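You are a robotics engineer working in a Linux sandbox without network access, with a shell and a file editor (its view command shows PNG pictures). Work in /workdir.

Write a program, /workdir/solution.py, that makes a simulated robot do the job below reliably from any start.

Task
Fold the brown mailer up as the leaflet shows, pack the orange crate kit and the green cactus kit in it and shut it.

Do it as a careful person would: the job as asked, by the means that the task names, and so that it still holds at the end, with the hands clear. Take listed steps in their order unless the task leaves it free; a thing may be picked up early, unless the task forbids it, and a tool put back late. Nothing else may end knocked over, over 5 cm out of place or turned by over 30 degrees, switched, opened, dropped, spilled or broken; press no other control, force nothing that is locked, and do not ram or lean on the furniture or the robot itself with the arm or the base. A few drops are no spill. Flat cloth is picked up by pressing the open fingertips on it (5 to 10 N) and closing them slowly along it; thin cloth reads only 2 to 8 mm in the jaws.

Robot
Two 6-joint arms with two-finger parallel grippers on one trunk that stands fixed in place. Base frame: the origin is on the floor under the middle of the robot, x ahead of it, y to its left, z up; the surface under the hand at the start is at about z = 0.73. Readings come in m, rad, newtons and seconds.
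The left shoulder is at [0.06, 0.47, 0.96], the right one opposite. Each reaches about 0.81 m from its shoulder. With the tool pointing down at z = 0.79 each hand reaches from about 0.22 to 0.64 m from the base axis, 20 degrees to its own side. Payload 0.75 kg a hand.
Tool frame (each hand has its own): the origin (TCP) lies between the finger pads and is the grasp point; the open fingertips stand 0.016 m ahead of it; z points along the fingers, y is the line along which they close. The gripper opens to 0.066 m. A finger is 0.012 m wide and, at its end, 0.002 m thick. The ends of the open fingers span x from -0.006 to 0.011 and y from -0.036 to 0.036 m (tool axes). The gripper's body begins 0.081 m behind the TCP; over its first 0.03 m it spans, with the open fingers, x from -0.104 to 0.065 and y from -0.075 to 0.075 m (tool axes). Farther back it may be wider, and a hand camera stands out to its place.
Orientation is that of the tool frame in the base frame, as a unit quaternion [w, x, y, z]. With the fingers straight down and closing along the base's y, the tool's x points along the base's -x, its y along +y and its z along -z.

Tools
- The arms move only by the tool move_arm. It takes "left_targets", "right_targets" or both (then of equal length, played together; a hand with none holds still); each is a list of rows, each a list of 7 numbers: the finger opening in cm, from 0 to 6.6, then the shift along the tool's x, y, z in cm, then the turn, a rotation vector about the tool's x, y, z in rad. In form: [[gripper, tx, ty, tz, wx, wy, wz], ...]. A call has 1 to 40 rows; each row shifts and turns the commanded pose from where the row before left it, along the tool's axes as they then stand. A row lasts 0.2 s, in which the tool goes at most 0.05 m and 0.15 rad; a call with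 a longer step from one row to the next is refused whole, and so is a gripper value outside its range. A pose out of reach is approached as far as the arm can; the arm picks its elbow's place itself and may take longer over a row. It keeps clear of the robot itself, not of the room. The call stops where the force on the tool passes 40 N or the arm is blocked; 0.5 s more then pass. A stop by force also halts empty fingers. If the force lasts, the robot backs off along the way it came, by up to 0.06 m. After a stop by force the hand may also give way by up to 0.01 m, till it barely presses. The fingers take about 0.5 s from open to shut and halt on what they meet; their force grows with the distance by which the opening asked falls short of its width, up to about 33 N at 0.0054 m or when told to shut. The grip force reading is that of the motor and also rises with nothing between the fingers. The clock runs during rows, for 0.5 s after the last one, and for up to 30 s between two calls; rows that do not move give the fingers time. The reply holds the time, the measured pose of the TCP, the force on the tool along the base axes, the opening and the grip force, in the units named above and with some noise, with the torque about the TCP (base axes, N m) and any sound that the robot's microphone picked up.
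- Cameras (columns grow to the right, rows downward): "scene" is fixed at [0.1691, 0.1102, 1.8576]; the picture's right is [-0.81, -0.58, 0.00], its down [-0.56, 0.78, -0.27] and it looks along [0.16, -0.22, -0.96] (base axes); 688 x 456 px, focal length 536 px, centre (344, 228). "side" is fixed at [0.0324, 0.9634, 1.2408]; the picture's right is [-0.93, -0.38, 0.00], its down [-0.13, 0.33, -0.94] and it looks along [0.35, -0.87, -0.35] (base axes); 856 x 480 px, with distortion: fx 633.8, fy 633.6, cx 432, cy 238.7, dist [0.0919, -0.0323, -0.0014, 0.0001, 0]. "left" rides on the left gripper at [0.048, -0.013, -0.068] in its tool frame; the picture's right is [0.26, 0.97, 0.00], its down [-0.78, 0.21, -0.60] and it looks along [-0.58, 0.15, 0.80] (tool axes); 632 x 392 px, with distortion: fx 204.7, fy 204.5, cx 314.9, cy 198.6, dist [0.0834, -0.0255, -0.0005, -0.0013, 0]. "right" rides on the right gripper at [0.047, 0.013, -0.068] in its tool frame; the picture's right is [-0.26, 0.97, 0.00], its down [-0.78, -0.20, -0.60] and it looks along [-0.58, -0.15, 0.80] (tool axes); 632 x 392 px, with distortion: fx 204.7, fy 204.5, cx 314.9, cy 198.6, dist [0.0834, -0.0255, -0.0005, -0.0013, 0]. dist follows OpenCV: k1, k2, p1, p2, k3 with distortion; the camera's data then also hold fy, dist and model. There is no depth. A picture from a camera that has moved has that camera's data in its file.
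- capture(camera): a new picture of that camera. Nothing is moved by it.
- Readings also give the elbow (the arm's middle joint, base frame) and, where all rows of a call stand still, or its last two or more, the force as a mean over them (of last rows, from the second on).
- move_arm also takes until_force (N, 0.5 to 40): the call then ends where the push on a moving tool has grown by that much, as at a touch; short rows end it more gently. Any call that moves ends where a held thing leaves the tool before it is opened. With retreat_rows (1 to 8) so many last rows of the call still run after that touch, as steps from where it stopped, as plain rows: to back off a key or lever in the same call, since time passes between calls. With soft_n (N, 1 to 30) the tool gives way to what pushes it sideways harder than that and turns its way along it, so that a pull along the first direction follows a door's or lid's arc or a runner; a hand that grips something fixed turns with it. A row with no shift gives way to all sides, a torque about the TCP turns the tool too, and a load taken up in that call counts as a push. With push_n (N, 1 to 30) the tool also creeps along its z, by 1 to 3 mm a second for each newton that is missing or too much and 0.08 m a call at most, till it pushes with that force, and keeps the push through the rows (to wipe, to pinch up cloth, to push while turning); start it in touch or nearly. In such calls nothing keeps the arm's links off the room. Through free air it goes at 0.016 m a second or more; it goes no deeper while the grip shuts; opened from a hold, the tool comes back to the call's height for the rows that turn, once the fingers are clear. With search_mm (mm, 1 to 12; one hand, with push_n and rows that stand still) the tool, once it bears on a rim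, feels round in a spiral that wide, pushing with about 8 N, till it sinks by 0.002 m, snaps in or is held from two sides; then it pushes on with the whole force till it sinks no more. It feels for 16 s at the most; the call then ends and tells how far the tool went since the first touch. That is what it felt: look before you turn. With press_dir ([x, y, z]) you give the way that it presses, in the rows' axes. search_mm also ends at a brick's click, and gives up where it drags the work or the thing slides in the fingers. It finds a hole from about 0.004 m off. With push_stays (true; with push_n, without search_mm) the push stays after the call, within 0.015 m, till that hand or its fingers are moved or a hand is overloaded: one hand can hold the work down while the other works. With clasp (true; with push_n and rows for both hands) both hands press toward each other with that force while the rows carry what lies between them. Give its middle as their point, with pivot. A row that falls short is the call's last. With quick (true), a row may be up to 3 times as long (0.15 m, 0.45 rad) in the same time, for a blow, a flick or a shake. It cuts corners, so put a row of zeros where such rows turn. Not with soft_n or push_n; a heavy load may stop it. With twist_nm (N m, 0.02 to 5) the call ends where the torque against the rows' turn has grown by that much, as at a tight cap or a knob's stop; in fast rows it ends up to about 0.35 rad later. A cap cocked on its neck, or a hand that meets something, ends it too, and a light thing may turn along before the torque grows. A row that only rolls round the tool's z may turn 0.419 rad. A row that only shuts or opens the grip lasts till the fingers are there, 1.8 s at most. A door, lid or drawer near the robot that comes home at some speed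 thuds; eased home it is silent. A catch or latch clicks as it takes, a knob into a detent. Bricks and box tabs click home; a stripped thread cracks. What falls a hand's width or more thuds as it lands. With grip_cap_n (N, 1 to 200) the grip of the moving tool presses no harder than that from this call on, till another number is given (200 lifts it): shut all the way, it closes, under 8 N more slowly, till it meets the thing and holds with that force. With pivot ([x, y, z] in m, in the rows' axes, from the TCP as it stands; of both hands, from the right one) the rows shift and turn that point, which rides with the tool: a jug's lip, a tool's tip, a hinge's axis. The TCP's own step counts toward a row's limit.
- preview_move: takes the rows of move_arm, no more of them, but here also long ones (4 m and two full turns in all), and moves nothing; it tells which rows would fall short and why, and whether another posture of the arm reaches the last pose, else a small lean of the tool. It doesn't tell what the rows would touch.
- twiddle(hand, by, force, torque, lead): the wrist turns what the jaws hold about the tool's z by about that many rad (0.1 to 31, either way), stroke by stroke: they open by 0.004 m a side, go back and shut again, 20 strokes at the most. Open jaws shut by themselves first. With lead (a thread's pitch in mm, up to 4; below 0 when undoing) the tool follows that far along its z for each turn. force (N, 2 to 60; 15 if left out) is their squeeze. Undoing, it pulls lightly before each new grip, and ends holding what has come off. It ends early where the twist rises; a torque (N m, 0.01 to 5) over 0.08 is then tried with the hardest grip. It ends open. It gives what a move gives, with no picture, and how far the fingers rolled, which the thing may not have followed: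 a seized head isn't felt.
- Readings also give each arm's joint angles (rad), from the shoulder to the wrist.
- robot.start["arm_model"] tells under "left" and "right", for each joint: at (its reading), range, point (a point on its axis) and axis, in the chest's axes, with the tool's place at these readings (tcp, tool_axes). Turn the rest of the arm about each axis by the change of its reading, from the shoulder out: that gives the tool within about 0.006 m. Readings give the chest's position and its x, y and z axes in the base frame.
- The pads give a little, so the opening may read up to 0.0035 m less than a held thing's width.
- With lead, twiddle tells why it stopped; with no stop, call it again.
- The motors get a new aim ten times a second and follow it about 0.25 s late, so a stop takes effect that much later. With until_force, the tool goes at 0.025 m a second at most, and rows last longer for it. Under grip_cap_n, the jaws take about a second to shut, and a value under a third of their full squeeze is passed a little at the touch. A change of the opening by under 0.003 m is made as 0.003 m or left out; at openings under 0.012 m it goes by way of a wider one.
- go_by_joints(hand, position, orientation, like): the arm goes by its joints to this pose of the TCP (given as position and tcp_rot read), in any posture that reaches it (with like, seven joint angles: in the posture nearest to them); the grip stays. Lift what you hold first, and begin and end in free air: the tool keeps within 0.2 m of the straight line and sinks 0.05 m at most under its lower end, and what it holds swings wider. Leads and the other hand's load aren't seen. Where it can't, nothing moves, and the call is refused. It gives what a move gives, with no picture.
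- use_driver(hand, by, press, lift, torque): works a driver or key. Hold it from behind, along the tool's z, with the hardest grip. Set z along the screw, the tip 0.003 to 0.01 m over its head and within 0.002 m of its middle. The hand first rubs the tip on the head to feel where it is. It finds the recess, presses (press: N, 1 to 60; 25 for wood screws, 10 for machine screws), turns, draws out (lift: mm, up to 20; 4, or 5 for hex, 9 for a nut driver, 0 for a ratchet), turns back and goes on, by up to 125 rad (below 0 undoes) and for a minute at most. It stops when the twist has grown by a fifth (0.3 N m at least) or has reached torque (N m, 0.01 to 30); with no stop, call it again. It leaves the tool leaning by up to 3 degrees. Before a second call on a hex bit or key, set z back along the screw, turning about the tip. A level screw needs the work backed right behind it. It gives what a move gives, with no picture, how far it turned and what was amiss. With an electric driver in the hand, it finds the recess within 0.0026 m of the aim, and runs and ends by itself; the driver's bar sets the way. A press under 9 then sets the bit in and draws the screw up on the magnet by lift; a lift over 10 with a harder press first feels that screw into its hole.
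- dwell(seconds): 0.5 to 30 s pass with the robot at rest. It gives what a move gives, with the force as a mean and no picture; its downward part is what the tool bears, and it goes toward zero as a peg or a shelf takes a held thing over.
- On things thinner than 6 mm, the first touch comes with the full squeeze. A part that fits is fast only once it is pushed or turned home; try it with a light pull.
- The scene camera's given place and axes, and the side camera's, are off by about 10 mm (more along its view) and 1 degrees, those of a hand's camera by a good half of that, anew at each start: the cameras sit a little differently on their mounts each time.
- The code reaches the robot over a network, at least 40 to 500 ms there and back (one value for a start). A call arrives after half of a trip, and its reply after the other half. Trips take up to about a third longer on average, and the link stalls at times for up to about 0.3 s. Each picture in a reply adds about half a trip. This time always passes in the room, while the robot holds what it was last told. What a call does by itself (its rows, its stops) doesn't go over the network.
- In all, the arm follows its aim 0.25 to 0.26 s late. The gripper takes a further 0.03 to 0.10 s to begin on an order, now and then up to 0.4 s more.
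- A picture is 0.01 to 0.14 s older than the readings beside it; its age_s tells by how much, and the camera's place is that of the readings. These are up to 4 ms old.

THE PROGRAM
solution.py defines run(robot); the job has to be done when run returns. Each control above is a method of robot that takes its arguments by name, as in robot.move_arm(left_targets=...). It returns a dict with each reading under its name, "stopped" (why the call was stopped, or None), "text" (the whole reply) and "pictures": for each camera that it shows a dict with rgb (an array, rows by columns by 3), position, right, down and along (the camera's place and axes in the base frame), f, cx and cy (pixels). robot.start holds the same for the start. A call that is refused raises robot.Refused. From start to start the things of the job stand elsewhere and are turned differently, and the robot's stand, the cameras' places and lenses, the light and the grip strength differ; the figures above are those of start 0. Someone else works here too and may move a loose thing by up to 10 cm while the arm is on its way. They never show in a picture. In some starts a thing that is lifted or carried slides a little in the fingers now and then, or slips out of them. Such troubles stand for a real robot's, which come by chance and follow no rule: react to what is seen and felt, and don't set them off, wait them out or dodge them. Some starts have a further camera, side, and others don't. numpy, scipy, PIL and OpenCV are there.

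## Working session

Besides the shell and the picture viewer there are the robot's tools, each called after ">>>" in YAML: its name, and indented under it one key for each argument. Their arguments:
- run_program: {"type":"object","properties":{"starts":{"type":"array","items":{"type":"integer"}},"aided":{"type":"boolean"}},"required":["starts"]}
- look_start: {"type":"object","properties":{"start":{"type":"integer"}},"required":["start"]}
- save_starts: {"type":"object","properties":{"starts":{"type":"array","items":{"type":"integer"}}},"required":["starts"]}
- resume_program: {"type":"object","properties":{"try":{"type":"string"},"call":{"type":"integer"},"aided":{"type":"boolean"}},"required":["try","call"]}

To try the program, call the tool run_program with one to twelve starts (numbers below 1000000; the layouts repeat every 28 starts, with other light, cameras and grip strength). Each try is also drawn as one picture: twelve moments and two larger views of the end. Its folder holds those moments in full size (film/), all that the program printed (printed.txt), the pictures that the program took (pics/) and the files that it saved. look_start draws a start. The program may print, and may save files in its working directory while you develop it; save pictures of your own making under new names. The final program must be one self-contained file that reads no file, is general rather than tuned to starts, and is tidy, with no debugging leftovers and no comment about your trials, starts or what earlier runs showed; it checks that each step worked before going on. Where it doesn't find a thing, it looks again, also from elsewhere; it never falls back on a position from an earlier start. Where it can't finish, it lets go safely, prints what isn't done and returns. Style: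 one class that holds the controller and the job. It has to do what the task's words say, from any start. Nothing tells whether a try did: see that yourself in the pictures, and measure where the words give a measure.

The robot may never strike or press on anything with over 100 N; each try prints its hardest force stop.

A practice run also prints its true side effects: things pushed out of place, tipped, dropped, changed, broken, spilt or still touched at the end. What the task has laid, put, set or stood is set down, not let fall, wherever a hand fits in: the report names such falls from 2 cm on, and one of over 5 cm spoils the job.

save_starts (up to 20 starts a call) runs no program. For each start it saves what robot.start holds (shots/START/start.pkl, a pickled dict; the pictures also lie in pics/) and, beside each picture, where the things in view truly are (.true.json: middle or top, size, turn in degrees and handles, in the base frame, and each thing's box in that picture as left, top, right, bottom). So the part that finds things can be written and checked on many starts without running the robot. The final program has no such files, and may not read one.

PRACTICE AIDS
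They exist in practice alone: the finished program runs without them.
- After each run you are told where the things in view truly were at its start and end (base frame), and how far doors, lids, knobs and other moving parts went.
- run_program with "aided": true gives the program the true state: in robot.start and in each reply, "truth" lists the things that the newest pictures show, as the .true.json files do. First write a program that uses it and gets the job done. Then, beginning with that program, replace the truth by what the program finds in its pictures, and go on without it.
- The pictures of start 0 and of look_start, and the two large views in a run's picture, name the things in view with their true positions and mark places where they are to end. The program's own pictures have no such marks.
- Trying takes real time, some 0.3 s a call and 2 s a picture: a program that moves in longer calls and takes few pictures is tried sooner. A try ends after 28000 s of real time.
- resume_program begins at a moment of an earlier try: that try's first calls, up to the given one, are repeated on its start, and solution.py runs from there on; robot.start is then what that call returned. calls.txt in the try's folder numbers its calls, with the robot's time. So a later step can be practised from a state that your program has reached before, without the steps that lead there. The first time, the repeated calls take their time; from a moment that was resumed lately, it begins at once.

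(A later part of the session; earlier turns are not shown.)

```bash
cd /workdir && cat src/c_vision.py src/l_init.py src/m_motion.py src/n_seeing.py
```

```text
# What the pictures have to tell: each arm's joint offsets, stand and camera mount,
# the fixed cameras' mounts, and the mailer's x, y and yaw. With their spread at the start.
PART = {"left": slice(0, 18), "right": slice(18, 36), "scene": slice(36, 42), "side": slice(42, 48),
        "mailer": slice(48, 51)}
ARM_SPREAD = [12, 6, 6, 40, 35, 40, 5, 5, 3, 4, 4, 1, 3.5, 3.5, 6, 7, 8, 5]
SPREAD = np.array(2 * ARM_SPREAD + 2 * [10, 10, 20, 15, 15, 15] + [1, 1, 1]) / 1000


def given_pose(picture):
    u, _, v = np.linalg.svd(np.array([picture["right"], picture["down"], picture["along"]]).T)
    return pose(picture["position"], u @ v)


def pixels(picture, points):
    """Where points, given in the camera's frame, show in its picture."""
    depth = np.maximum(points[..., 2], 1e-4)
    x, y = points[..., 0] / depth, points[..., 1] / depth
    if "dist" in picture:
        k1, k2, p1, p2, k3 = picture["dist"]
        r = np.minimum(x * x + y * y, 3.6)
        scale = 1 + r * (k1 + r * (k2 + r * k3))
        x, y = x * scale + 2 * p1 * x * y + p2 * (r + 2 * x * x), y * scale + p1 * (r + 2 * y * y) + 2 * p2 * x * y
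    return np.stack([picture["cx"] - 0.5 + picture["f"] * x,
                     picture["cy"] - 0.5 + picture.get("fy", picture["f"]) * y], -1)


def sample(image, at):
    return cv2.remap(image, at.astype(np.float32), None, cv2.INTER_LINEAR, borderValue=0)


def features(rgb):
    """Pinkness, log brightness, and whether a pixel has the colour of card or wood."""
    red, green, blue = cv2.split(np.log(blur(rgb.astype(np.float32), 0.7) + 4))
    pink = red - green - 0.42 * (green - blue)
    warm = blur(red - blue, 1.5)
    brown = ((warm > 0.13) & (warm < 0.8) & (np.abs(blur(pink, 1.5)) < 0.12)).astype(np.uint8)
    square = np.ones((5, 5), np.uint8)
    brown = cv2.erode(cv2.morphologyEx(brown, cv2.MORPH_CLOSE, square), square)
    return np.dstack([pink, green, brown.astype(np.float32)])


def band(image, valid, sigma):
    """Detail of about this size, from the valid cells only."""
    fine, coarse = (blur(image * valid, s) / (blur(valid, s) + 1e-3) for s in (sigma, 3.5 * sigma))
    return fine - coarse


def search_blank(picture, seen, camera, yaws, centre, reach):
    """Best match of the flat blank on the table within reach of a place: its score, x, y and yaw."""
    step, half = 2 * CELL, 100
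    span = np.arange(-half - int(reach / step), half + int(reach / step) + 1) * step
    table = np.dstack(np.meshgrid(centre[0] + span, centre[1] + span, TABLE + CARD))
    points = apply(inv(camera), table)
    top = sample(seen, pixels(picture, points))
    valid = ((top[..., 2] > 0.99) & (points[..., 2] > 0.02)).astype(np.float32)
    layers = []
    for channel, sigma, floor in ((0, 1.5, 0.003), (1, 1.0, 0.01)):
        detail = band(top[..., channel], valid, sigma) * valid
        layers.append(detail / np.sqrt(blur(detail ** 2, 8) / (blur(valid, 8) + 1e-3) + floor ** 2))
    models = [band(t, np.ones_like(t), s) for t, s in zip(TEMPLATE, (3, 2))]
    models[1] = np.clip(models[1], -0.04, 0.04)
    local = np.dstack(np.meshgrid(*2 * [np.arange(-half, half + 1) * step]))
    best = (-np.inf,)
    for yaw in yaws:
        cells = ((local @ rot([0, 0, yaw])[:2, :2] - GRID[0, 0, :2]) / CELL).astype(np.float32)
        score = 0
        for layer, model in zip(layers, models):
            turned = sample(model, cells)
            score = score + cv2.matchTemplate(layer, turned / norm(turned), cv2.TM_CCORR)
        _, peak, _, (column, row) = cv2.minMaxLoc(score)
        best = max(best, (peak, centre[0] + span[column + half], centre[1] + span[row + half], yaw))
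    return best


def fit_blank(picture, seen, start, spread, usable, scales):
    """Aligns the template with a picture, from the blank's pose `start` in the camera's frame.

    Returns the small move (in the blank's frame) that fits best, how well the picture tells it,
    and how alike the two then are.
    """
    prior, move = inv(spread), np.zeros(6)
    for sigma in scales:
        blank = start @ nudge(move)
        points = apply(blank, GRID)
        top = sample(seen, pixels(picture, points))
        valid = ((top[..., 2] > 0.99) & (points[..., 2] > 0.02) & usable).astype(np.float32)
        eye = inv(blank)[:3, 3]
        rays = GRID - eye
        distance = norm(rays, axis=-1)
        coarseness = distance / picture["f"] * np.sqrt(distance / max(eye[2], 0.01)) / CELL
        weight = valid * blur(valid, sigma) ** 2 / (1 + (coarseness / sigma) ** 2)
        information, pull, likeness = np.zeros((6, 6)), np.zeros(6), 0
        for channel, least_gain, least_slope in ((0, 0.012, 0.016), (1, 0.5, 0.0016)):
            found, model = band(top[..., channel], valid, sigma), band(TEMPLATE[channel], valid, sigma)
            dy, dx = np.gradient(model, CELL)
            edge = (weight > 0.02) & (np.hypot(dx, dy) > least_slope / sigma / CELL)
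            if edge.sum() < 50:
                continue
            w, found, model, ray = weight[edge], found[edge], model[edge], rays[edge]
            gain = max(w @ (found * model) / (w @ model ** 2), least_gain)
            likeness += w @ (found * model) / np.sqrt((w @ model ** 2) * (w @ found ** 2)) / 2
            slope = gain * np.c_[dx[edge], dy[edge], -(dx[edge] * ray[:, 0] + dy[edge] * ray[:, 1]) / ray[:, 2]]
            jacobian = np.c_[slope, np.cross(GRID[edge], slope)]
            miss = found - gain * model
            noise = 2.25 * (w @ miss ** 2) / w.sum()
            w = w / (noise + miss ** 2) / (8 * sigma ** 2)
            information += jacobian.T @ (jacobian * w[:, None])
            pull -= jacobian.T @ (w * miss)
        move += np.linalg.solve(information + prior, pull - prior @ move)
    return move, information, likeness


TIP_CORNERS = np.array([[x, y * OPEN / 2, 0] for y in (-1, 1) for x in (-0.0048, 0.0048)])


def find_tip_corners(picture, bright, tips):
    """Pixels of the open fingertips' corners; `tips` is their expected pose in the camera's frame."""
    found, zoom, half = [], 4, 45
    for corner in TIP_CORNERS:
        at = pixels(picture, apply(tips, corner * [0, 1, 1] + mm((0, 0, 0), (1, 0, 0), (0, 0, 1))))
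        span = np.arange(-half * zoom, half * zoom) / zoom
        window = np.dstack(np.meshgrid(at[0, 0] + span, at[0, 1] + span)).astype(np.float32)
        patch = sample(bright, window)
        dark = (patch < np.mean(np.percentile(patch, [8, 75]))).astype(np.uint8)
        _, labels, sizes, _ = cv2.connectedComponentsWithStats(dark)
        finger = window[labels == 1 + np.argmax(sizes[1:, cv2.CC_STAT_AREA])]
        across, along = ((finger - at[0]) @ inv(at[1:] - at[0])).T
        found.append(finger[np.argmax(along + 0.6 * np.sign(corner[0]) * across)])
    return np.array(found)
class Init:
    def __init__(self, robot):
        self.robot = robot
        self.heard = ""
        self.state = np.zeros(len(SPREAD))
        self.spread = np.diag(SPREAD ** 2)
        self.fold = dict.fromkeys(PANELS, 0.0)      # each panel's angle on its crease
        self.latched = set()                        # the sides whose tabs have clicked home
        self.on_rim = set()                         # the hand that steadies the box by a side wall
        self.kits = {}                              # where the kits were last seen
        self.setup_arms()
class Motion:
    def setup_arms(self):
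        self.readings = self.robot.start
        model = self.readings["arm_model"]
        self.shoulder = {h: pose(np.add(self.readings["chest position"], model[h]["point"][1])) for h in HANDS}
        self.joints = {}
        self.trail = {h: np.array([STICK, -STICK]) for h in HANDS}    # behind the aim, either way
        self.way = {h: np.zeros(6) for h in HANDS}
        self.note(self.readings)
        self.aim = {h: self.read_tcp(h) for h in HANDS}
        self.goal = {h: (self.tip(h), OPEN, np.zeros(3)) for h in HANDS}
        self.planned = dict(self.joints)

    def note(self, reply):
        self.readings = reply
        for h in HANDS:
            read = np.delete(reply[h + "_joint angles"], 2) * [SIDE[h], 1, 1, SIDE[h], 1, SIDE[h]]
            self.joints[h] = inverse(inv(self.shoulder[h]) @ self.read_tcp(h) @ pose(FINGERTIP), read)

    def read_tcp(self, hand):
        w, x, y, z = self.readings[hand + "_tcp_rot"]
        return pose(self.readings[hand + "_position"], Rotation.from_quat([x, y, z, w]).as_matrix())

    def tip(self, hand, joints=None, state=None):
        """Where the fingertips' middle truly is."""
        offset, stand, _ = (self.state if state is None else state)[PART[hand]].reshape(3, 6)
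        return self.shoulder[hand] @ nudge(stand) @ forward((self.joints[hand] if joints is None else joints) + offset)[0]

    def sampled(self, hand, keys, speed, spin):
        """The way through the key frames (pose, opening, force), cut into rows."""
        rows, last = [], self.goal[hand]
        for key in keys:
            key = key if isinstance(key, tuple) else (key,)
            frame = key[0]
            gap = key[1] if len(key) > 1 and key[1] is not None else last[1]
            force = np.array(key[2], float) if len(key) > 2 else np.zeros(3)
            distance, angle = apart(last[0], frame)
            count = int(np.ceil(max(distance / speed / 0.2, angle / spin / 0.2, norm(force - last[2]) / 8, 0.5)))
            for share in np.arange(1, count + 1) / count:
                rows.append((between(last[0], frame, share), last[1] + share * (gap - last[1]),
                             last[2] + share * (force - last[2])))
            last = (frame, gap, force)
        return rows

    def aims(self, hand, rows):
        """What to command so that the soft, sticking joints follow these rows."""
        shoulder, q, way = self.shoulder[hand], self.planned[hand], self.way[hand]
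        offset, stand, _ = self.state[PART[hand]].reshape(3, 6)
        for frame, gap, force in rows:
            wanted = inverse(inv(shoulder @ nudge(stand)) @ frame, q + offset) - offset
            load = GIVE * (forward(wanted)[1].T @ force)
            way = np.clip(way + wrap(wanted - q) / 0.002, -1, 1)
            q = wanted
            up, down = self.trail[hand]
            trail = (up + down) / 2 + way * (up - down) / 2
            yield shoulder @ forward(q + load + trail)[0] @ pose(-FINGERTIP), gap, q, way

    def move(self, speed=0.2, spin=0.65, rest=0, free=False, grip=None, **paths):
        """Plays the hands' paths together; a path that is not played in full is an error."""
        rows = {h: self.sampled(h, p if isinstance(p, list) else [p], speed, spin) for h, p in paths.items()}
        count = max(map(len, rows.values())) + rest
        plans = {h: list(self.aims(h, r + r[-1:] * (count - len(r)))) for h, r in rows.items()}
        still = {h: (self.aim[h], self.goal[h][1]) for h in HANDS}
        for h in plans:
            self.goal[h], self.planned[h], self.way[h] = rows[h][-1], *plans[h][-1][2:]
        whole = self.play([still | {h: plans[h][i][:2] for h in plans} for i in range(count)], list(plans), grip)
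        if not whole:
            for h in HANDS if self.readings["stopped"] else plans:
                self.aim[h], self.planned[h] = self.read_tcp(h), self.joints[h]
                self.goal[h] = (self.tip(h), self.goal[h][1], np.zeros(3))
            raise RuntimeError(self.readings["stopped"] or "a pose is out of reach")
        for h in plans if free else ():
            _, _, q, way = plans[h][-1]
            error = np.clip(wrap(q - self.joints[h]), -0.01, 0.01) * (STICK > 0)
            self.trail[h] += 0.35 * error * np.array([way > 0.9, way < -0.9])

    def play(self, stations, hands, grip):
        """Commands these poses and openings in turn. Card that slides out from between the jaws is no reason to stop."""
        options = {} if grip is None else {"grip_cap_n": grip}
        while stations:
            table, leads_to = {h: [] for h in hands}, []
            for i, station in enumerate(stations):
                sizes = [apart(self.aim[h], station[h][0]) for h in hands]
                parts = int(np.ceil(max(max(d / 0.049, a / 0.148, 0.5) for d, a in sizes)))
                if len(leads_to) + parts > 40:
                    break
                leads_to += [i] * parts
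                for h in hands:
                    start, (end, gap) = self.aim[h], station[h]
                    for share in np.arange(1, parts + 1) / parts:
                        here = between(start, end, share)
                        step = inv(self.aim[h]) @ here
                        table[h].append([min(max(gap * 100, 0), 6.6), *step[:3, 3] * 100, *rotvec(step[:3, :3])])
                        self.aim[h] = here
            reply = self.robot.move_arm(**{h + "_targets": t for h, t in table.items()}, **options)
            self.note(reply)
            self.heard += reply["text"]
            slid = re.search(r"row (\d+).*left the tool", reply["stopped"] or "")
            if slid:
                self.aim = {h: self.read_tcp(h) for h in HANDS}
                stations, hands, options = stations[leads_to[min(int(slid[1]), len(leads_to)) - 1]:], HANDS, {}
            elif reply["stopped"] or "short" in reply["text"] or "out of reach" in reply["text"]:
                return False
            else:
                stations = stations[leads_to[-1] + 1:]
        return True

    def grip(self, hand, gap, cap=200):
        """Works the jaws alone and waits for them. Returns their opening."""
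        self.goal[hand] = (self.goal[hand][0], gap, self.goal[hand][2])
        still = [[gap * 100, 0, 0, 0, 0, 0, 0]]
        self.note(self.robot.move_arm(**{hand + "_targets": still * 2}, grip_cap_n=cap))
        self.heard += self.readings["text"]
        return self.readings[hand + "_finger_gap"]

    def lag(self, hand):
        return apart(self.tip(hand), self.goal[hand][0])[0]

    def at_ease(self, hand, frame):
        """Whether the arm takes this pose well within its limits, with the gripper off the robot's plate."""
        q = inverse(inv(self.shoulder[hand]) @ frame)
        body = apply(frame, BODY)
        return (q[1] < 1.08 and 0.62 < q[2] < 2.85 and 0.35 < q[4] < 2.0 and max(abs(q[3]), abs(q[5])) < 2.8
                and np.all((body[:, 0] > PLATE[0]) | (body[:, 2] > PLATE[1])))
class Seeing:
    def capture(self, camera):
        """A picture, with what is needed to place its camera."""
        picture = dict(self.robot.capture(camera=camera)["pictures"][camera], camera=camera)
        picture["given"] = given_pose(picture)
        if camera in HANDS:
            picture["joints"] = self.joints[camera]
            picture["given"] = inv(self.read_tcp(camera) @ pose(FINGERTIP)) @ picture["given"]
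        picture["seen"] = features(picture["rgb"])
        return picture

    def camera_pose(self, picture, state=None):
        state = self.state if state is None else state
        camera = picture["camera"]
        if camera in HANDS:
            return self.tip(camera, picture["joints"], state) @ nudge(state[PART[camera]][12:]) @ picture["given"]
        return picture["given"] @ nudge(state[PART[camera]])

    def mailer(self, state=None):
        x, y, yaw = (self.state if state is None else state)[PART["mailer"]]
        return pose([x, y, TABLE], rot([0, 0, yaw]))

    def derivative(self, function, *parts):
        base = function(self.state)
        jacobian = np.zeros((len(base), len(self.state)))
        for part in parts:
            for i in range(PART[part].start, PART[part].stop):
                jacobian[:, i] = (function(self.state + 1e-5 * np.eye(len(self.state))[i]) - base) / 1e-5
        return jacobian

    def correct(self, jacobian, miss, noise):
        """A Kalman step."""
        gain = self.spread @ jacobian.T @ inv(jacobian @ self.spread @ jacobian.T + noise)
        self.state = self.state + gain @ miss
        self.spread = self.spread - gain @ jacobian @ self.spread
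        self.spread = (self.spread + self.spread.T) / 2

    def doubt(self, shift, degrees):
        """The mailer may have moved by about so much."""
        part = PART["mailer"]
        self.spread[part, part] += np.diag([shift, shift, rad(degrees)]) ** 2

    def find_blank(self, picture, anywhere):
        """Searches a picture for the flat blank and, if it shows, takes it to be there."""
        x, y, yaw = self.state[PART["mailer"]]
        if anywhere:
            yaws, centre, reach = rad(np.arange(-180, 180, 3)), (0.4, -0.05), 0.4
        else:
            yaws, centre, reach = yaw + rad(np.arange(-9, 10, 1.5)), (x, y), 0.07
        return search_blank(picture, picture["seen"], self.camera_pose(picture), yaws, centre, reach)

    def measure_flat(self, picture, guess=None):
        """Learns from the panels that lie flat in a picture. Returns how well they matched."""
        def blank(state):
            return inv(self.camera_pose(picture, state)) @ self.mailer(state)

        def deviation(state):
            change = inv(expected) @ blank(state)
            return np.r_[change[:3, 3], rotvec(change[:3, :3])]

        expected = blank(self.state)
        jacobian = self.derivative(deviation, picture["camera"], "mailer")
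        floor = np.diag(mm(0.4, 0.4, 0.4, 1.5, 1.5, 1.5) ** 2)
        spread = jacobian @ self.spread @ jacobian.T + floor
        start = np.zeros(6)
        if guess is not None:
            start = deviation(np.r_[self.state[:-3], guess])
        seen, usable = self.flat_only(picture, expected)
        rough = np.sqrt(spread[0, 0] + spread[1, 1]) > 0.003
        scales = (6, 6, 4, 4, 3, 3, 2, 2, 1.4, 1, 1) if rough else (3, 2, 2, 1.4, 1, 1)
        move, information, likeness = fit_blank(picture, seen, expected @ nudge(start), spread, usable, scales)
        if likeness > 0.3:
            noise = inv(information + 1e-3 * inv(spread))
            change = nudge(start) @ nudge(move)
            miss = np.r_[change[:3, 3], rotvec(change[:3, :3])] + noise @ inv(spread) @ move
            self.correct(jacobian, miss, noise + floor)
        return likeness

    def flat_only(self, picture, blank):
        """The picture without the raised panels, and the part of the template that still holds."""
        frames = panel_frames(self.fold)
        lifted = [name for name, frame in frames.items() if not np.allclose(frame, np.eye(4))]
        seen = picture["seen"].copy()
        hidden = np.zeros(seen.shape[:2], np.uint8)
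        for name in lifted:
            outline = corners(name)
            outline = np.vstack([np.linspace(a, b, 6) for a, b in zip(outline, np.roll(outline, -1, 0))])
            at = pixels(picture, apply(blank @ frames[name], outline))
            cv2.fillPoly(hidden, [np.clip(at, -3000, 3000).astype(np.int32)], 1)
        margin = 15 if picture["camera"] in HANDS else 7
        seen[..., 2] *= 1 - cv2.dilate(hidden, np.ones((margin, margin), np.uint8))
        return seen, cv2.dilate(painted([PANELS[name][3] for name in lifted]), np.ones((7, 7))) == 0

    def measure_fingers(self, pictures):
        """Learns the camera's mount from where the open fingertips show in its pictures."""
        picture, hand = pictures[0], pictures[0]["camera"]

        def tips(state):
            return inv(nudge(state[PART[hand]][12:]) @ picture["given"])

        def expected(state):
            return pixels(picture, apply(tips(state), TIP_CORNERS)).ravel()

        bright = np.max([p["rgb"][..., 0] for p in pictures], 0).astype(np.float32)
        miss = find_tip_corners(picture, bright, tips(self.state)).ravel() - expected(self.state)
        jacobian, noise = self.derivative(expected, hand), 0.8 ** 2 * np.eye(8)
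        if miss @ inv(jacobian @ self.spread @ jacobian.T + noise) @ miss < 60:
            self.correct(jacobian, miss, noise)
        return miss
```

```bash
cd /workdir && cat src/o_hands.py src/p_blank.py src/q_kits.py
```

```text
WORK = pose([0.338, -0.045, TABLE], turn(2, -90))      # where the blank is folded: its lid away from the robot


class Hands:
    def spot(self, hand, point, azimuth=180, slope=90, roll=90, frame=None):
        """A fingertip pose in the mailer's frame (mm, degrees), given for the right hand, mirrored for the left."""
        mirror = np.diag([SIDE[hand], 1, 1])
        tool = mirror @ facing(azimuth, slope, roll) @ np.diag([1, SIDE[hand], 1])
        return (self.mailer() if frame is None else frame) @ pose(mirror @ mm(*point), tool)

    def toward(self, hand, vector):
        """A direction in the mailer's frame, given for the right hand, in base axes."""
        return self.mailer()[:3, :3] @ np.multiply(vector, [SIDE[hand], 1, 1])

    def beside(self, hand, frame, *by):
        return shifted(frame, self.toward(hand, mm(*by)))

    def angle(self, hand, name):
        return self.fold[own(hand, name)]

    def on(self, hand, name, point, change):
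        """Where a point of a panel (mm, in the flat blank) goes if some creases change; all as for the right hand."""
        mirror = np.array([SIDE[hand], 1, 1])
        fold = self.fold | {own(hand, key): angle for key, angle in change.items()}
        return folded(own(hand, name), point * mirror, fold) * mirror

    def nip(self, hand, name, point, heading, change=(), up=1, back=0, lift=0):
        """A pose with the pads on a panel's faces and the fingers pointing along a heading in its plane."""
        mirror = np.diag([SIDE[hand], 1, 1])
        along, across = np.r_[ray(heading), 0], np.array([0, 0, up])
        tool = mirror @ np.c_[np.cross(across, along), across, along] @ np.diag([1, SIDE[hand], 1])
        fold = self.fold | {own(hand, key): angle for key, angle in dict(change).items()}
        place = mirror @ (mm(*point, 1.5 + lift) - along * back / 1000)
        return self.mailer() @ panel_frames(fold)[own(hand, name)] @ pose(place, tool)

    def route(self, hand, frames):
        """These poses, with more between them so that the wrist's joints turn evenly and it never passes straight."""
        back = inv(self.shoulder[hand])
        last = self.goal[hand][0]
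        q = inverse(back @ last, self.planned[hand])
        for frame in frames:
            end = inverse(back @ frame)
            count = int(np.abs(end - q)[3:].max() / 0.4) + 1
            for share in np.arange(1, count) / count:
                here, joints = back @ between(last, frame, share), q + share * (end - q)
                for _ in range(6):
                    here[:3, :3] = between(here, forward(joints)[0], 0.6)[:3, :3]
                    joints[:3] = inverse(here)[:3]
                yield self.shoulder[hand] @ pose(here[:3, 3], forward(joints)[0][:3, :3])
            yield frame
            last, q = frame, end

    def fly(self, gap=None, rest=0, **goals):
        """A move through free air."""
        paths = {h: [(frame, gap) for frame in self.route(h, g if isinstance(g, list) else [g])]
                 for h, g in goals.items()}
        self.move(speed=0.24, spin=0.72, rest=rest, free=True, **paths)

    def stand_by(self, *hands):
        """Takes hands to where they are clear of the mailer and see it."""
        self.fly(gap=0.04, **{h: self.spot(h, (190, -10, 160), 180, 72, 60) for h in hands})

    def hold(self, hand, point, *tool, gap=0, force=16):
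        """Presses the fingertips on the card that lies flat, after a last look from above."""
        self.fly(gap=gap, **{hand: raised(self.spot(hand, (*point, 3), *tool), 30)})
        self.look()
        frame = self.spot(hand, (*point, 3), *tool)
        self.move(speed=0.06, **{hand: [frame, (frame, gap, [0, 0, -force])]})

    def lift(self, *hands, by=60):
        """Takes the force off, then rises."""
        self.move(speed=0.15, **{h: [self.goal[h][0], raised(self.goal[h][0], by)] for h in hands})

    def slide(self, hand, by):
        """Slides what the hand presses on. Returns how far the fingertips went."""
        frame, gap, force = self.goal[hand]
        start, end = self.tip(hand), shifted(frame, by)
        pull = force - 0.4 * force[2] * unit(by)
        self.move(speed=0.1, **{hand: [(frame, gap, pull), (end, gap, pull), (end, gap, force)]})
        return (self.tip(hand) - start)[:2, 3]

    def drag(self, hand, place, within=0.012):
        """Slides the mailer, under the hand that holds it, to a place that it is too far from."""
        way = place - self.state[PART["mailer"]][:2]
        if norm(way) > within:
            self.state[PART["mailer"]][:2] += self.slide(hand, np.r_[way, 0])
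            self.doubt(0.004 + 0.05 * norm(way), 2 + 20 * norm(way))
            self.look()

    def pinch(self, hand):
        """Shuts the jaws. Returns whether there is one layer of card between them."""
        return 0.0008 < self.grip(hand, 0) < 0.004

    def swinger(self, hand, name, place, roll, slope=79):
        """Makes key frames that put the outer pad's tip under a panel, at a radius and angle about its crease."""
        _, point, axis, _ = PANELS[own("right", name)]
        out = np.array([-axis[1], axis[0], 0])
        crease = np.r_[point + place * np.abs(axis), 0]
        azimuth = np.degrees(np.arctan2(-out[1], -out[0]))

        def key(radius, angle, height=0.0, push=0.0, gap=OPEN):
            root, tip = self.on(hand, name, crease + np.outer([0, radius], out), {name: angle})
            frame = self.spot(hand, tip + [0, 0, height], azimuth, slope, roll)
            across = frame[:3, 1] * np.sign(frame[2, 1])
            return shifted(frame, across * gap / 2), gap, self.toward(hand, push * unit(root - tip))
        return key

    def pry(self, hand, key, reach, degrees, squeeze):
        """Lifts a flat panel by its edge: the pad stands on the table, presses on the edge and swings up with it."""
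        self.fly(gap=OPEN, **{hand: key(reach + 6, 0, 25)[0]})
        self.look()
        self.move(speed=0.04, **{hand: [key(reach + 6, 0, -2.5), key(reach + 1, 0, -2.5)]})
        frame, gap, force = self.goal[OTHER[hand]]

        def braced(*keys):
            return {hand: list(keys), OTHER[hand]: [(frame, gap, force - 0.8 * k[2] * [1, 1, 0]) for k in keys]}

        self.move(**braced(*[key(reach, 0, -2, push) for push in np.linspace(0, squeeze, 4)[1:]]))
        self.move(**braced(*[key(reach, angle, 0, squeeze) for angle in np.linspace(5, degrees, int(degrees / 6))]))
        self.move(**braced(key(reach, degrees), key(reach + 10, degrees, 4), key(reach + 20, degrees, 8)))

    def crease(self, hand, name, point, heading, up, top, rest, upright=0):
        """Takes a flap of the lid by its faces, bends it to `top` and follows it as it springs back to `rest`.

        Meanwhile the back wall may be drawn upright by some degrees.
        """
        def at(angle, back=0, drawn=0):
            return self.nip(hand, name, point, heading, {name: angle, "back": self.fold["back"] + drawn}, up, back)

        self.fly(gap=0.04, **{hand: at(self.angle(hand, name), 60)})
        self.look(own(hand, name))
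        start = self.angle(hand, name)
        self.move(speed=0.12, **{hand: [at(start, 50), at(start)]})
        expect(self.pinch(hand), f"the jaws missed the {name}")
        there, back = np.linspace([start, 0, 0], [top, 0, upright], 9), np.linspace([top, 0, upright], [rest, 0, 0], 5)
        self.move(speed=0.08, **{hand: [at(*key) for key in (*there, *back)]})
        self.fold[own(hand, name)] = rest
        self.grip(hand, 0.03)
        self.move(speed=0.15, **{hand: at(rest, 60)})

    def withdraw(self):
        """Lets go of everything and backs both hands out, along their fingers, to above the mailer."""
        self.move(rest=2, **{h: (self.goal[h][0], min(max(self.goal[h][1], self.readings[h + "_finger_gap"] + 0.008), OPEN))
                             for h in HANDS})
        for hand in sorted(HANDS, key=lambda h: -self.tip(h)[2, 3]):
            frame = self.goal[hand][0]
            here = apply(inv(self.mailer()), frame[:3, 3])
            if abs(here[0]) < 0.17 or here[2] < 0.1:
                back = np.clip((0.11 - here[2]) / max(-frame[2, 2], 0.1), 0.05, 0.11)
                frame = frame @ pose([0, 0, -back])
                frame = shifted(frame, [0, 0, max(TABLE + 0.11 - frame[2, 3], 0)])
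                self.move(speed=0.1, **{hand: frame})
            self.fly(**{hand: shifted(frame, [0, -SIDE[hand] * 0.06, 0.02])})
        self.fly(gap=0.04, **{h: self.spot(h, (230, 20, 170), 180, 75, 60, WORK) for h in HANDS})
VIEWS = [((120, 0, 170), 180, 90, 45), ((150, 40, 60), 180, 90, 0), ((130, 90, 70), 180, 85, -55),
         ((110, 30, 75), 205, 58, 50), ((140, 30, 60), 180, 85, 130), ((120, 30, 85), 95, 62, 40)]


def centred(yaw):
    """The flat blank, turned to this yaw, midway between the robot and the leaflet."""
    outline = np.vstack([corners(name) for name in PANELS]) @ rot([0, 0, yaw]).T
    return pose([0.421, WORK[1, 3], TABLE] - (outline.min(0) + outline.max(0)) * [0.5, 0.5, 0], rot([0, 0, yaw]))


class Blank:
    def step_aside(self, *hands):
        """Clears the view from above; the hands' own cameras then look across the table."""
        self.fly(gap=OPEN, rest=1, **{h: self.spot(h, (400, -30, 200), 180, 85, 0, WORK) for h in hands})

    def find_mailer(self):
        """Searches the whole table for the flat blank."""
        self.step_aside(*HANDS)
        scene = self.capture("scene")
        score, *place = self.find_blank(scene, True)
        self.state[PART["mailer"]] = place
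        self.doubt(0.03, 5)
        return self.measure_flat(scene) > 0.3

    def calibrate(self):
        """Learns how the arms and cameras differ from their readings, from views of the flat blank."""
        pictures = [self.capture("scene")]
        for view in VIEWS:
            self.fly(gap=OPEN, rest=2, **{h: self.spot(h, *view, WORK) for h in HANDS})
            pictures += [self.capture(h) for h in HANDS]
        for hand in HANDS:
            self.measure_fingers([p for p in pictures if p["camera"] == hand])
        matched = {"scene": 0, "left": 0, "right": 0}
        for picture in pictures:
            guess = None if matched[picture["camera"]] else self.find_blank(picture, False)[1:]
            matched[picture["camera"]] += self.measure_flat(picture, guess) > 0.3
        self.probe(f"calibrated {matched}")
        return min(matched[h] for h in HANDS) >= 3

    def in_place(self):
        distance, angle = apart(self.mailer(), WORK)
        return distance < 0.015 and angle < rad(4)

    def place_blank(self):
        """Slides the flat blank to the middle with one hand, then turns it square under both."""
        for _ in range(8):
            yaw = self.state[PART["mailer"]][2]
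            swing = np.clip(wrap(rad(-90) - yaw), -rad(50), rad(50))
            hub = apply(self.mailer(), mm(0, 55, 3))
            if self.in_place():
                return True
            if apart(self.mailer(), centred(yaw))[0] > 0.04:
                hand = min(HANDS, key=lambda h: norm(hub - self.shoulder[h][:3, 3]))
                self.press_blank({hand: hub}, [centred(yaw)])
            else:
                arm = np.r_[0.075 * ray(90 - np.degrees(swing) / 2), 0]
                self.press_blank({h: hub - SIDE[h] * arm for h in HANDS},
                                 [between(self.mailer(), centred(yaw + share * swing), share) for share in (0.25, 0.5, 0.75, 1)])
        return self.in_place()

    def press_blank(self, points, places):
        """Presses on the flat blank at these points and takes it through these poses."""
        start, down = self.mailer(), np.array([0, 0, -14.0])
        frames = {h: pose(point, self.spot(h, point, 180, 68, 90, WORK)[:3, :3]) for h, point in points.items()}
        self.fly(gap=0, **{h: [raised(frames[h], 90), raised(frames[h], 45)] if h in frames
                           else self.spot(h, (260, 20, 150), 180, 75, 60, WORK) for h in HANDS})
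        self.look()
        paths = {}
        for hand, frame in frames.items():
            point = apply(inv(start), frame[:3, 3])
            track = [pose(apply(place, point), frame[:3, :3]) for place in [self.mailer()] + places]
            pulls = [down - 0.4 * down[2] * (b - a)[:3, 3] / (norm((b - a)[:3, 3]) + 0.0005) for a, b in zip(track, track[1:])]
            paths[hand] = [track[0], (track[0], 0, down)], [(f, 0, p) for f, p in zip(track, pulls[:1] + pulls)]
        self.move(speed=0.06, **{h: path[0] for h, path in paths.items()})
        self.move_in_step({h: path[1] for h, path in paths.items()})
        self.lift(*frames, by=70)
        self.state[PART["mailer"]] = *places[-1][:2, 3], np.arctan2(places[-1][1, 0], places[-1][0, 0])
        self.doubt(0.015, 6)
        self.look()

    def move_in_step(self, paths):
        """Plays equally long lists of key frames so that the hands pass their keys together."""
        rows = {h: [path[0]] for h, path in paths.items()}
        for i in range(1, len(next(iter(paths.values())))):
            count = int(max(apart(path[i - 1][0], path[i][0])[0] for path in paths.values()) / 0.016) + 1
            for hand, path in paths.items():
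                rows[hand] += [(between(path[i - 1][0], path[i][0], (n + 1) / count), *path[i][1:]) for n in range(count)]
        self.move(**rows)
# A kit: its length, width and height (m), and its place across the box (mm).
KITS = {"orange": (0.085, 0.050, 0.017, 27), "green": (0.075, 0.045, 0.018, -29)}
PARKING = [(0.35, 0.29), (0.35, 0.41), (0.35, 0.47)]
RELAY = (0.36, 0.0)


def kit_grasp(tilt, roll=180):
    """The fingertips on a kit's long sides. A kit's frame lies under its middle, with y along it."""
    return pose(mm(0, -0.2 * tilt, 7), facing(90, 90 - tilt, roll))


class Kits:
    def grasps(self, hand, kit, tilts=(13, -13, 25, -25, 35, -35)):
        """The ways in which a hand can take this kit, the least tilted first: the kit's frame and the grasp in it."""
        ways = [(kit @ pose(rotation=turn(2, half)), kit_grasp(tilt)) for tilt in tilts for half in (0, 180)]
        return [(k, g) for k, g in ways if self.at_ease(hand, k @ g) and self.at_ease(hand, raised(k @ g, 60))]

    def take(self, hand, name, kit, grasp):
        """Takes a kit from the table, after a last look from just above it."""
        self.fly(gap=OPEN, rest=1, **{hand: [raised(kit @ grasp, 110), raised(kit @ grasp, 45)]})
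        seen = self.find_kit(name, hand, kit)
        expect(apart(seen, kit)[0] < 0.03 and apart(seen, kit)[1] < 0.4, f"the {name} kit has been moved")
        self.move(speed=0.08, rest=1, **{hand: [raised(seen @ grasp, 28), seen @ grasp]})
        self.grip(hand, 0, 14)
        expect(self.holds(hand, name), f"the jaws missed the {name} kit")
        self.move(speed=0.1, **{hand: raised(seen @ grasp, 25)})

    def holds(self, hand, name):
        return abs(self.readings[hand + "_finger_gap"] - KITS[name][1]) < 0.005

    def set_down(self, hand, name, frame):
        """Lowers a kit straight onto its place and opens the jaws a little."""
        self.move(speed=0.08, rest=2, **{hand: raised(frame, -1)})
        expect(self.holds(hand, name), f"the {name} kit slipped out")
        self.grip(hand, KITS[name][1] + 0.007)

    def park(self, name):
        """Brings a kit to the left hand's side of the table, clear of the blank."""
        for _ in range(4):
            kit, other = self.locate_kit(name), self.kits.get(next(k for k in KITS if k != name))
            if kit[1, 3] > 0.26 and 0.3 < kit[0, 3] < 0.4 and self.grasps("left", kit, [13]):
                return True
            hand = next((h for h in HANDS if self.grasps(h, kit)), None)
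            if hand is None:
                self.pull_near(name, kit)
                continue
            free = [p for p in PARKING if other is None or norm(other[:2, 3] - p) > 0.115]
            place = free[0] if hand == "left" else RELAY
            kit, grasp = self.grasps(hand, kit)[0]
            puts = [pose([*place, TABLE + 0.001], turn(2, yaw)) for yaw in (-90, -135, -45, 180, 0, 135, 45, 90)]
            put = next(p for p in puts if self.at_ease(hand, p @ grasp) and self.grasps("left", p, [13]))
            self.take(hand, name, kit, grasp)
            self.fly(**{hand: [raised(self.goal[hand][0], 10), raised(put @ grasp, 35)]})
            self.set_down(hand, name, put @ grasp)
            self.lift(hand, by=90)
            self.kits[name] = put
            if hand == "right":
                self.step_aside(hand)
        return False

    def park_kits(self):
        self.step_aside(*HANDS)
        far = {name: norm((self.locate_kit(name) - self.shoulder["left"])[:2, 3]) for name in KITS}
        return all(self.park(name) for name in sorted(KITS, key=far.get))

    def pull_near(self, name, kit):
        """Draws a kit that is out of the jaws' reach nearer, under the fingertips."""
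        hand = min(HANDS, key=lambda h: norm((kit - self.shoulder[h])[:2, 3]))
        way = (self.shoulder[hand] - kit)[:3, 3] * [1, 1, 0]
        heading = np.degrees(np.arctan2(-way[1], -way[0]))
        way = unit(way) * np.clip(norm(way) - 0.56, 0.04, 0.12)
        tops = [pose(kit[:3, 3] + [0, 0, KITS[name][2] + 0.003], facing(heading + aside, slope, 0))
                for slope in (72, 64, 56, 48) for aside in (0, 35 * SIDE[hand], -35 * SIDE[hand])]
        top = next((t for t in tops if all(self.at_ease(hand, f) for f in (t, shifted(t, way), raised(t, 90)))), None)
        expect(top is not None, f"the {name} kit is out of reach")
        self.fly(gap=0.02, rest=1, **{hand: [raised(top, 90), raised(top, 40)]})
        top = shifted(top, (self.find_kit(name, hand, kit) - kit)[:3, 3])
        self.move(speed=0.06, **{hand: [top, (top, None, [0, 0, -7])]})
        self.slide(hand, way)
        self.lift(hand, by=90)

    def bring_box(self):
        """Pushes the finished tray by a side wall, should it no longer stand within both hands' easy reach."""
        way = PACKING_AT - self.state[PART["mailer"]][:2]
        if norm(way) > 0.025:
            hand = "right" if way[1] > 0 else "left"
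            self.hold_rim(hand)
            self.drag(hand, PACKING_AT)
            self.leave_rim(hand)
            self.stand_by(hand)

    def pack(self, name):
        """Lays a kit on the floor of the box, lengthwise from front to back."""
        def put():
            return self.mailer() @ pose(mm(KITS[name][3], 5, 3)) @ grasp

        self.bring_box()
        expect(self.park(name), f"the {name} kit cannot be reached")
        ways = self.grasps("left", self.kits[name], [13])
        kit, grasp = min(ways, key=lambda way: apart(way[0], self.mailer())[1])
        self.take("left", name, kit, grasp)
        self.fly(rest=1, left=[self.beside("left", put(), 190, -15, 30), self.beside("left", put(), 190, -40, 88)])
        expect(self.holds("left", name), f"the {name} kit slipped out")
        self.look()
        self.fly(left=self.beside("left", put(), 0, -22, 85))
        self.move(speed=0.08, left=put() @ pose(mm(0, 0, -55)))
        self.set_down("left", name, put())
        self.move(speed=0.1, left=[put() @ pose(mm(0, 0, -50)), self.beside("left", put(), 0, -35, 85)])
        self.fly(left=self.beside("left", put(), 170, -50, 110))
        self.stand_by("left")
        self.look()
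        return self.packed(name)
```

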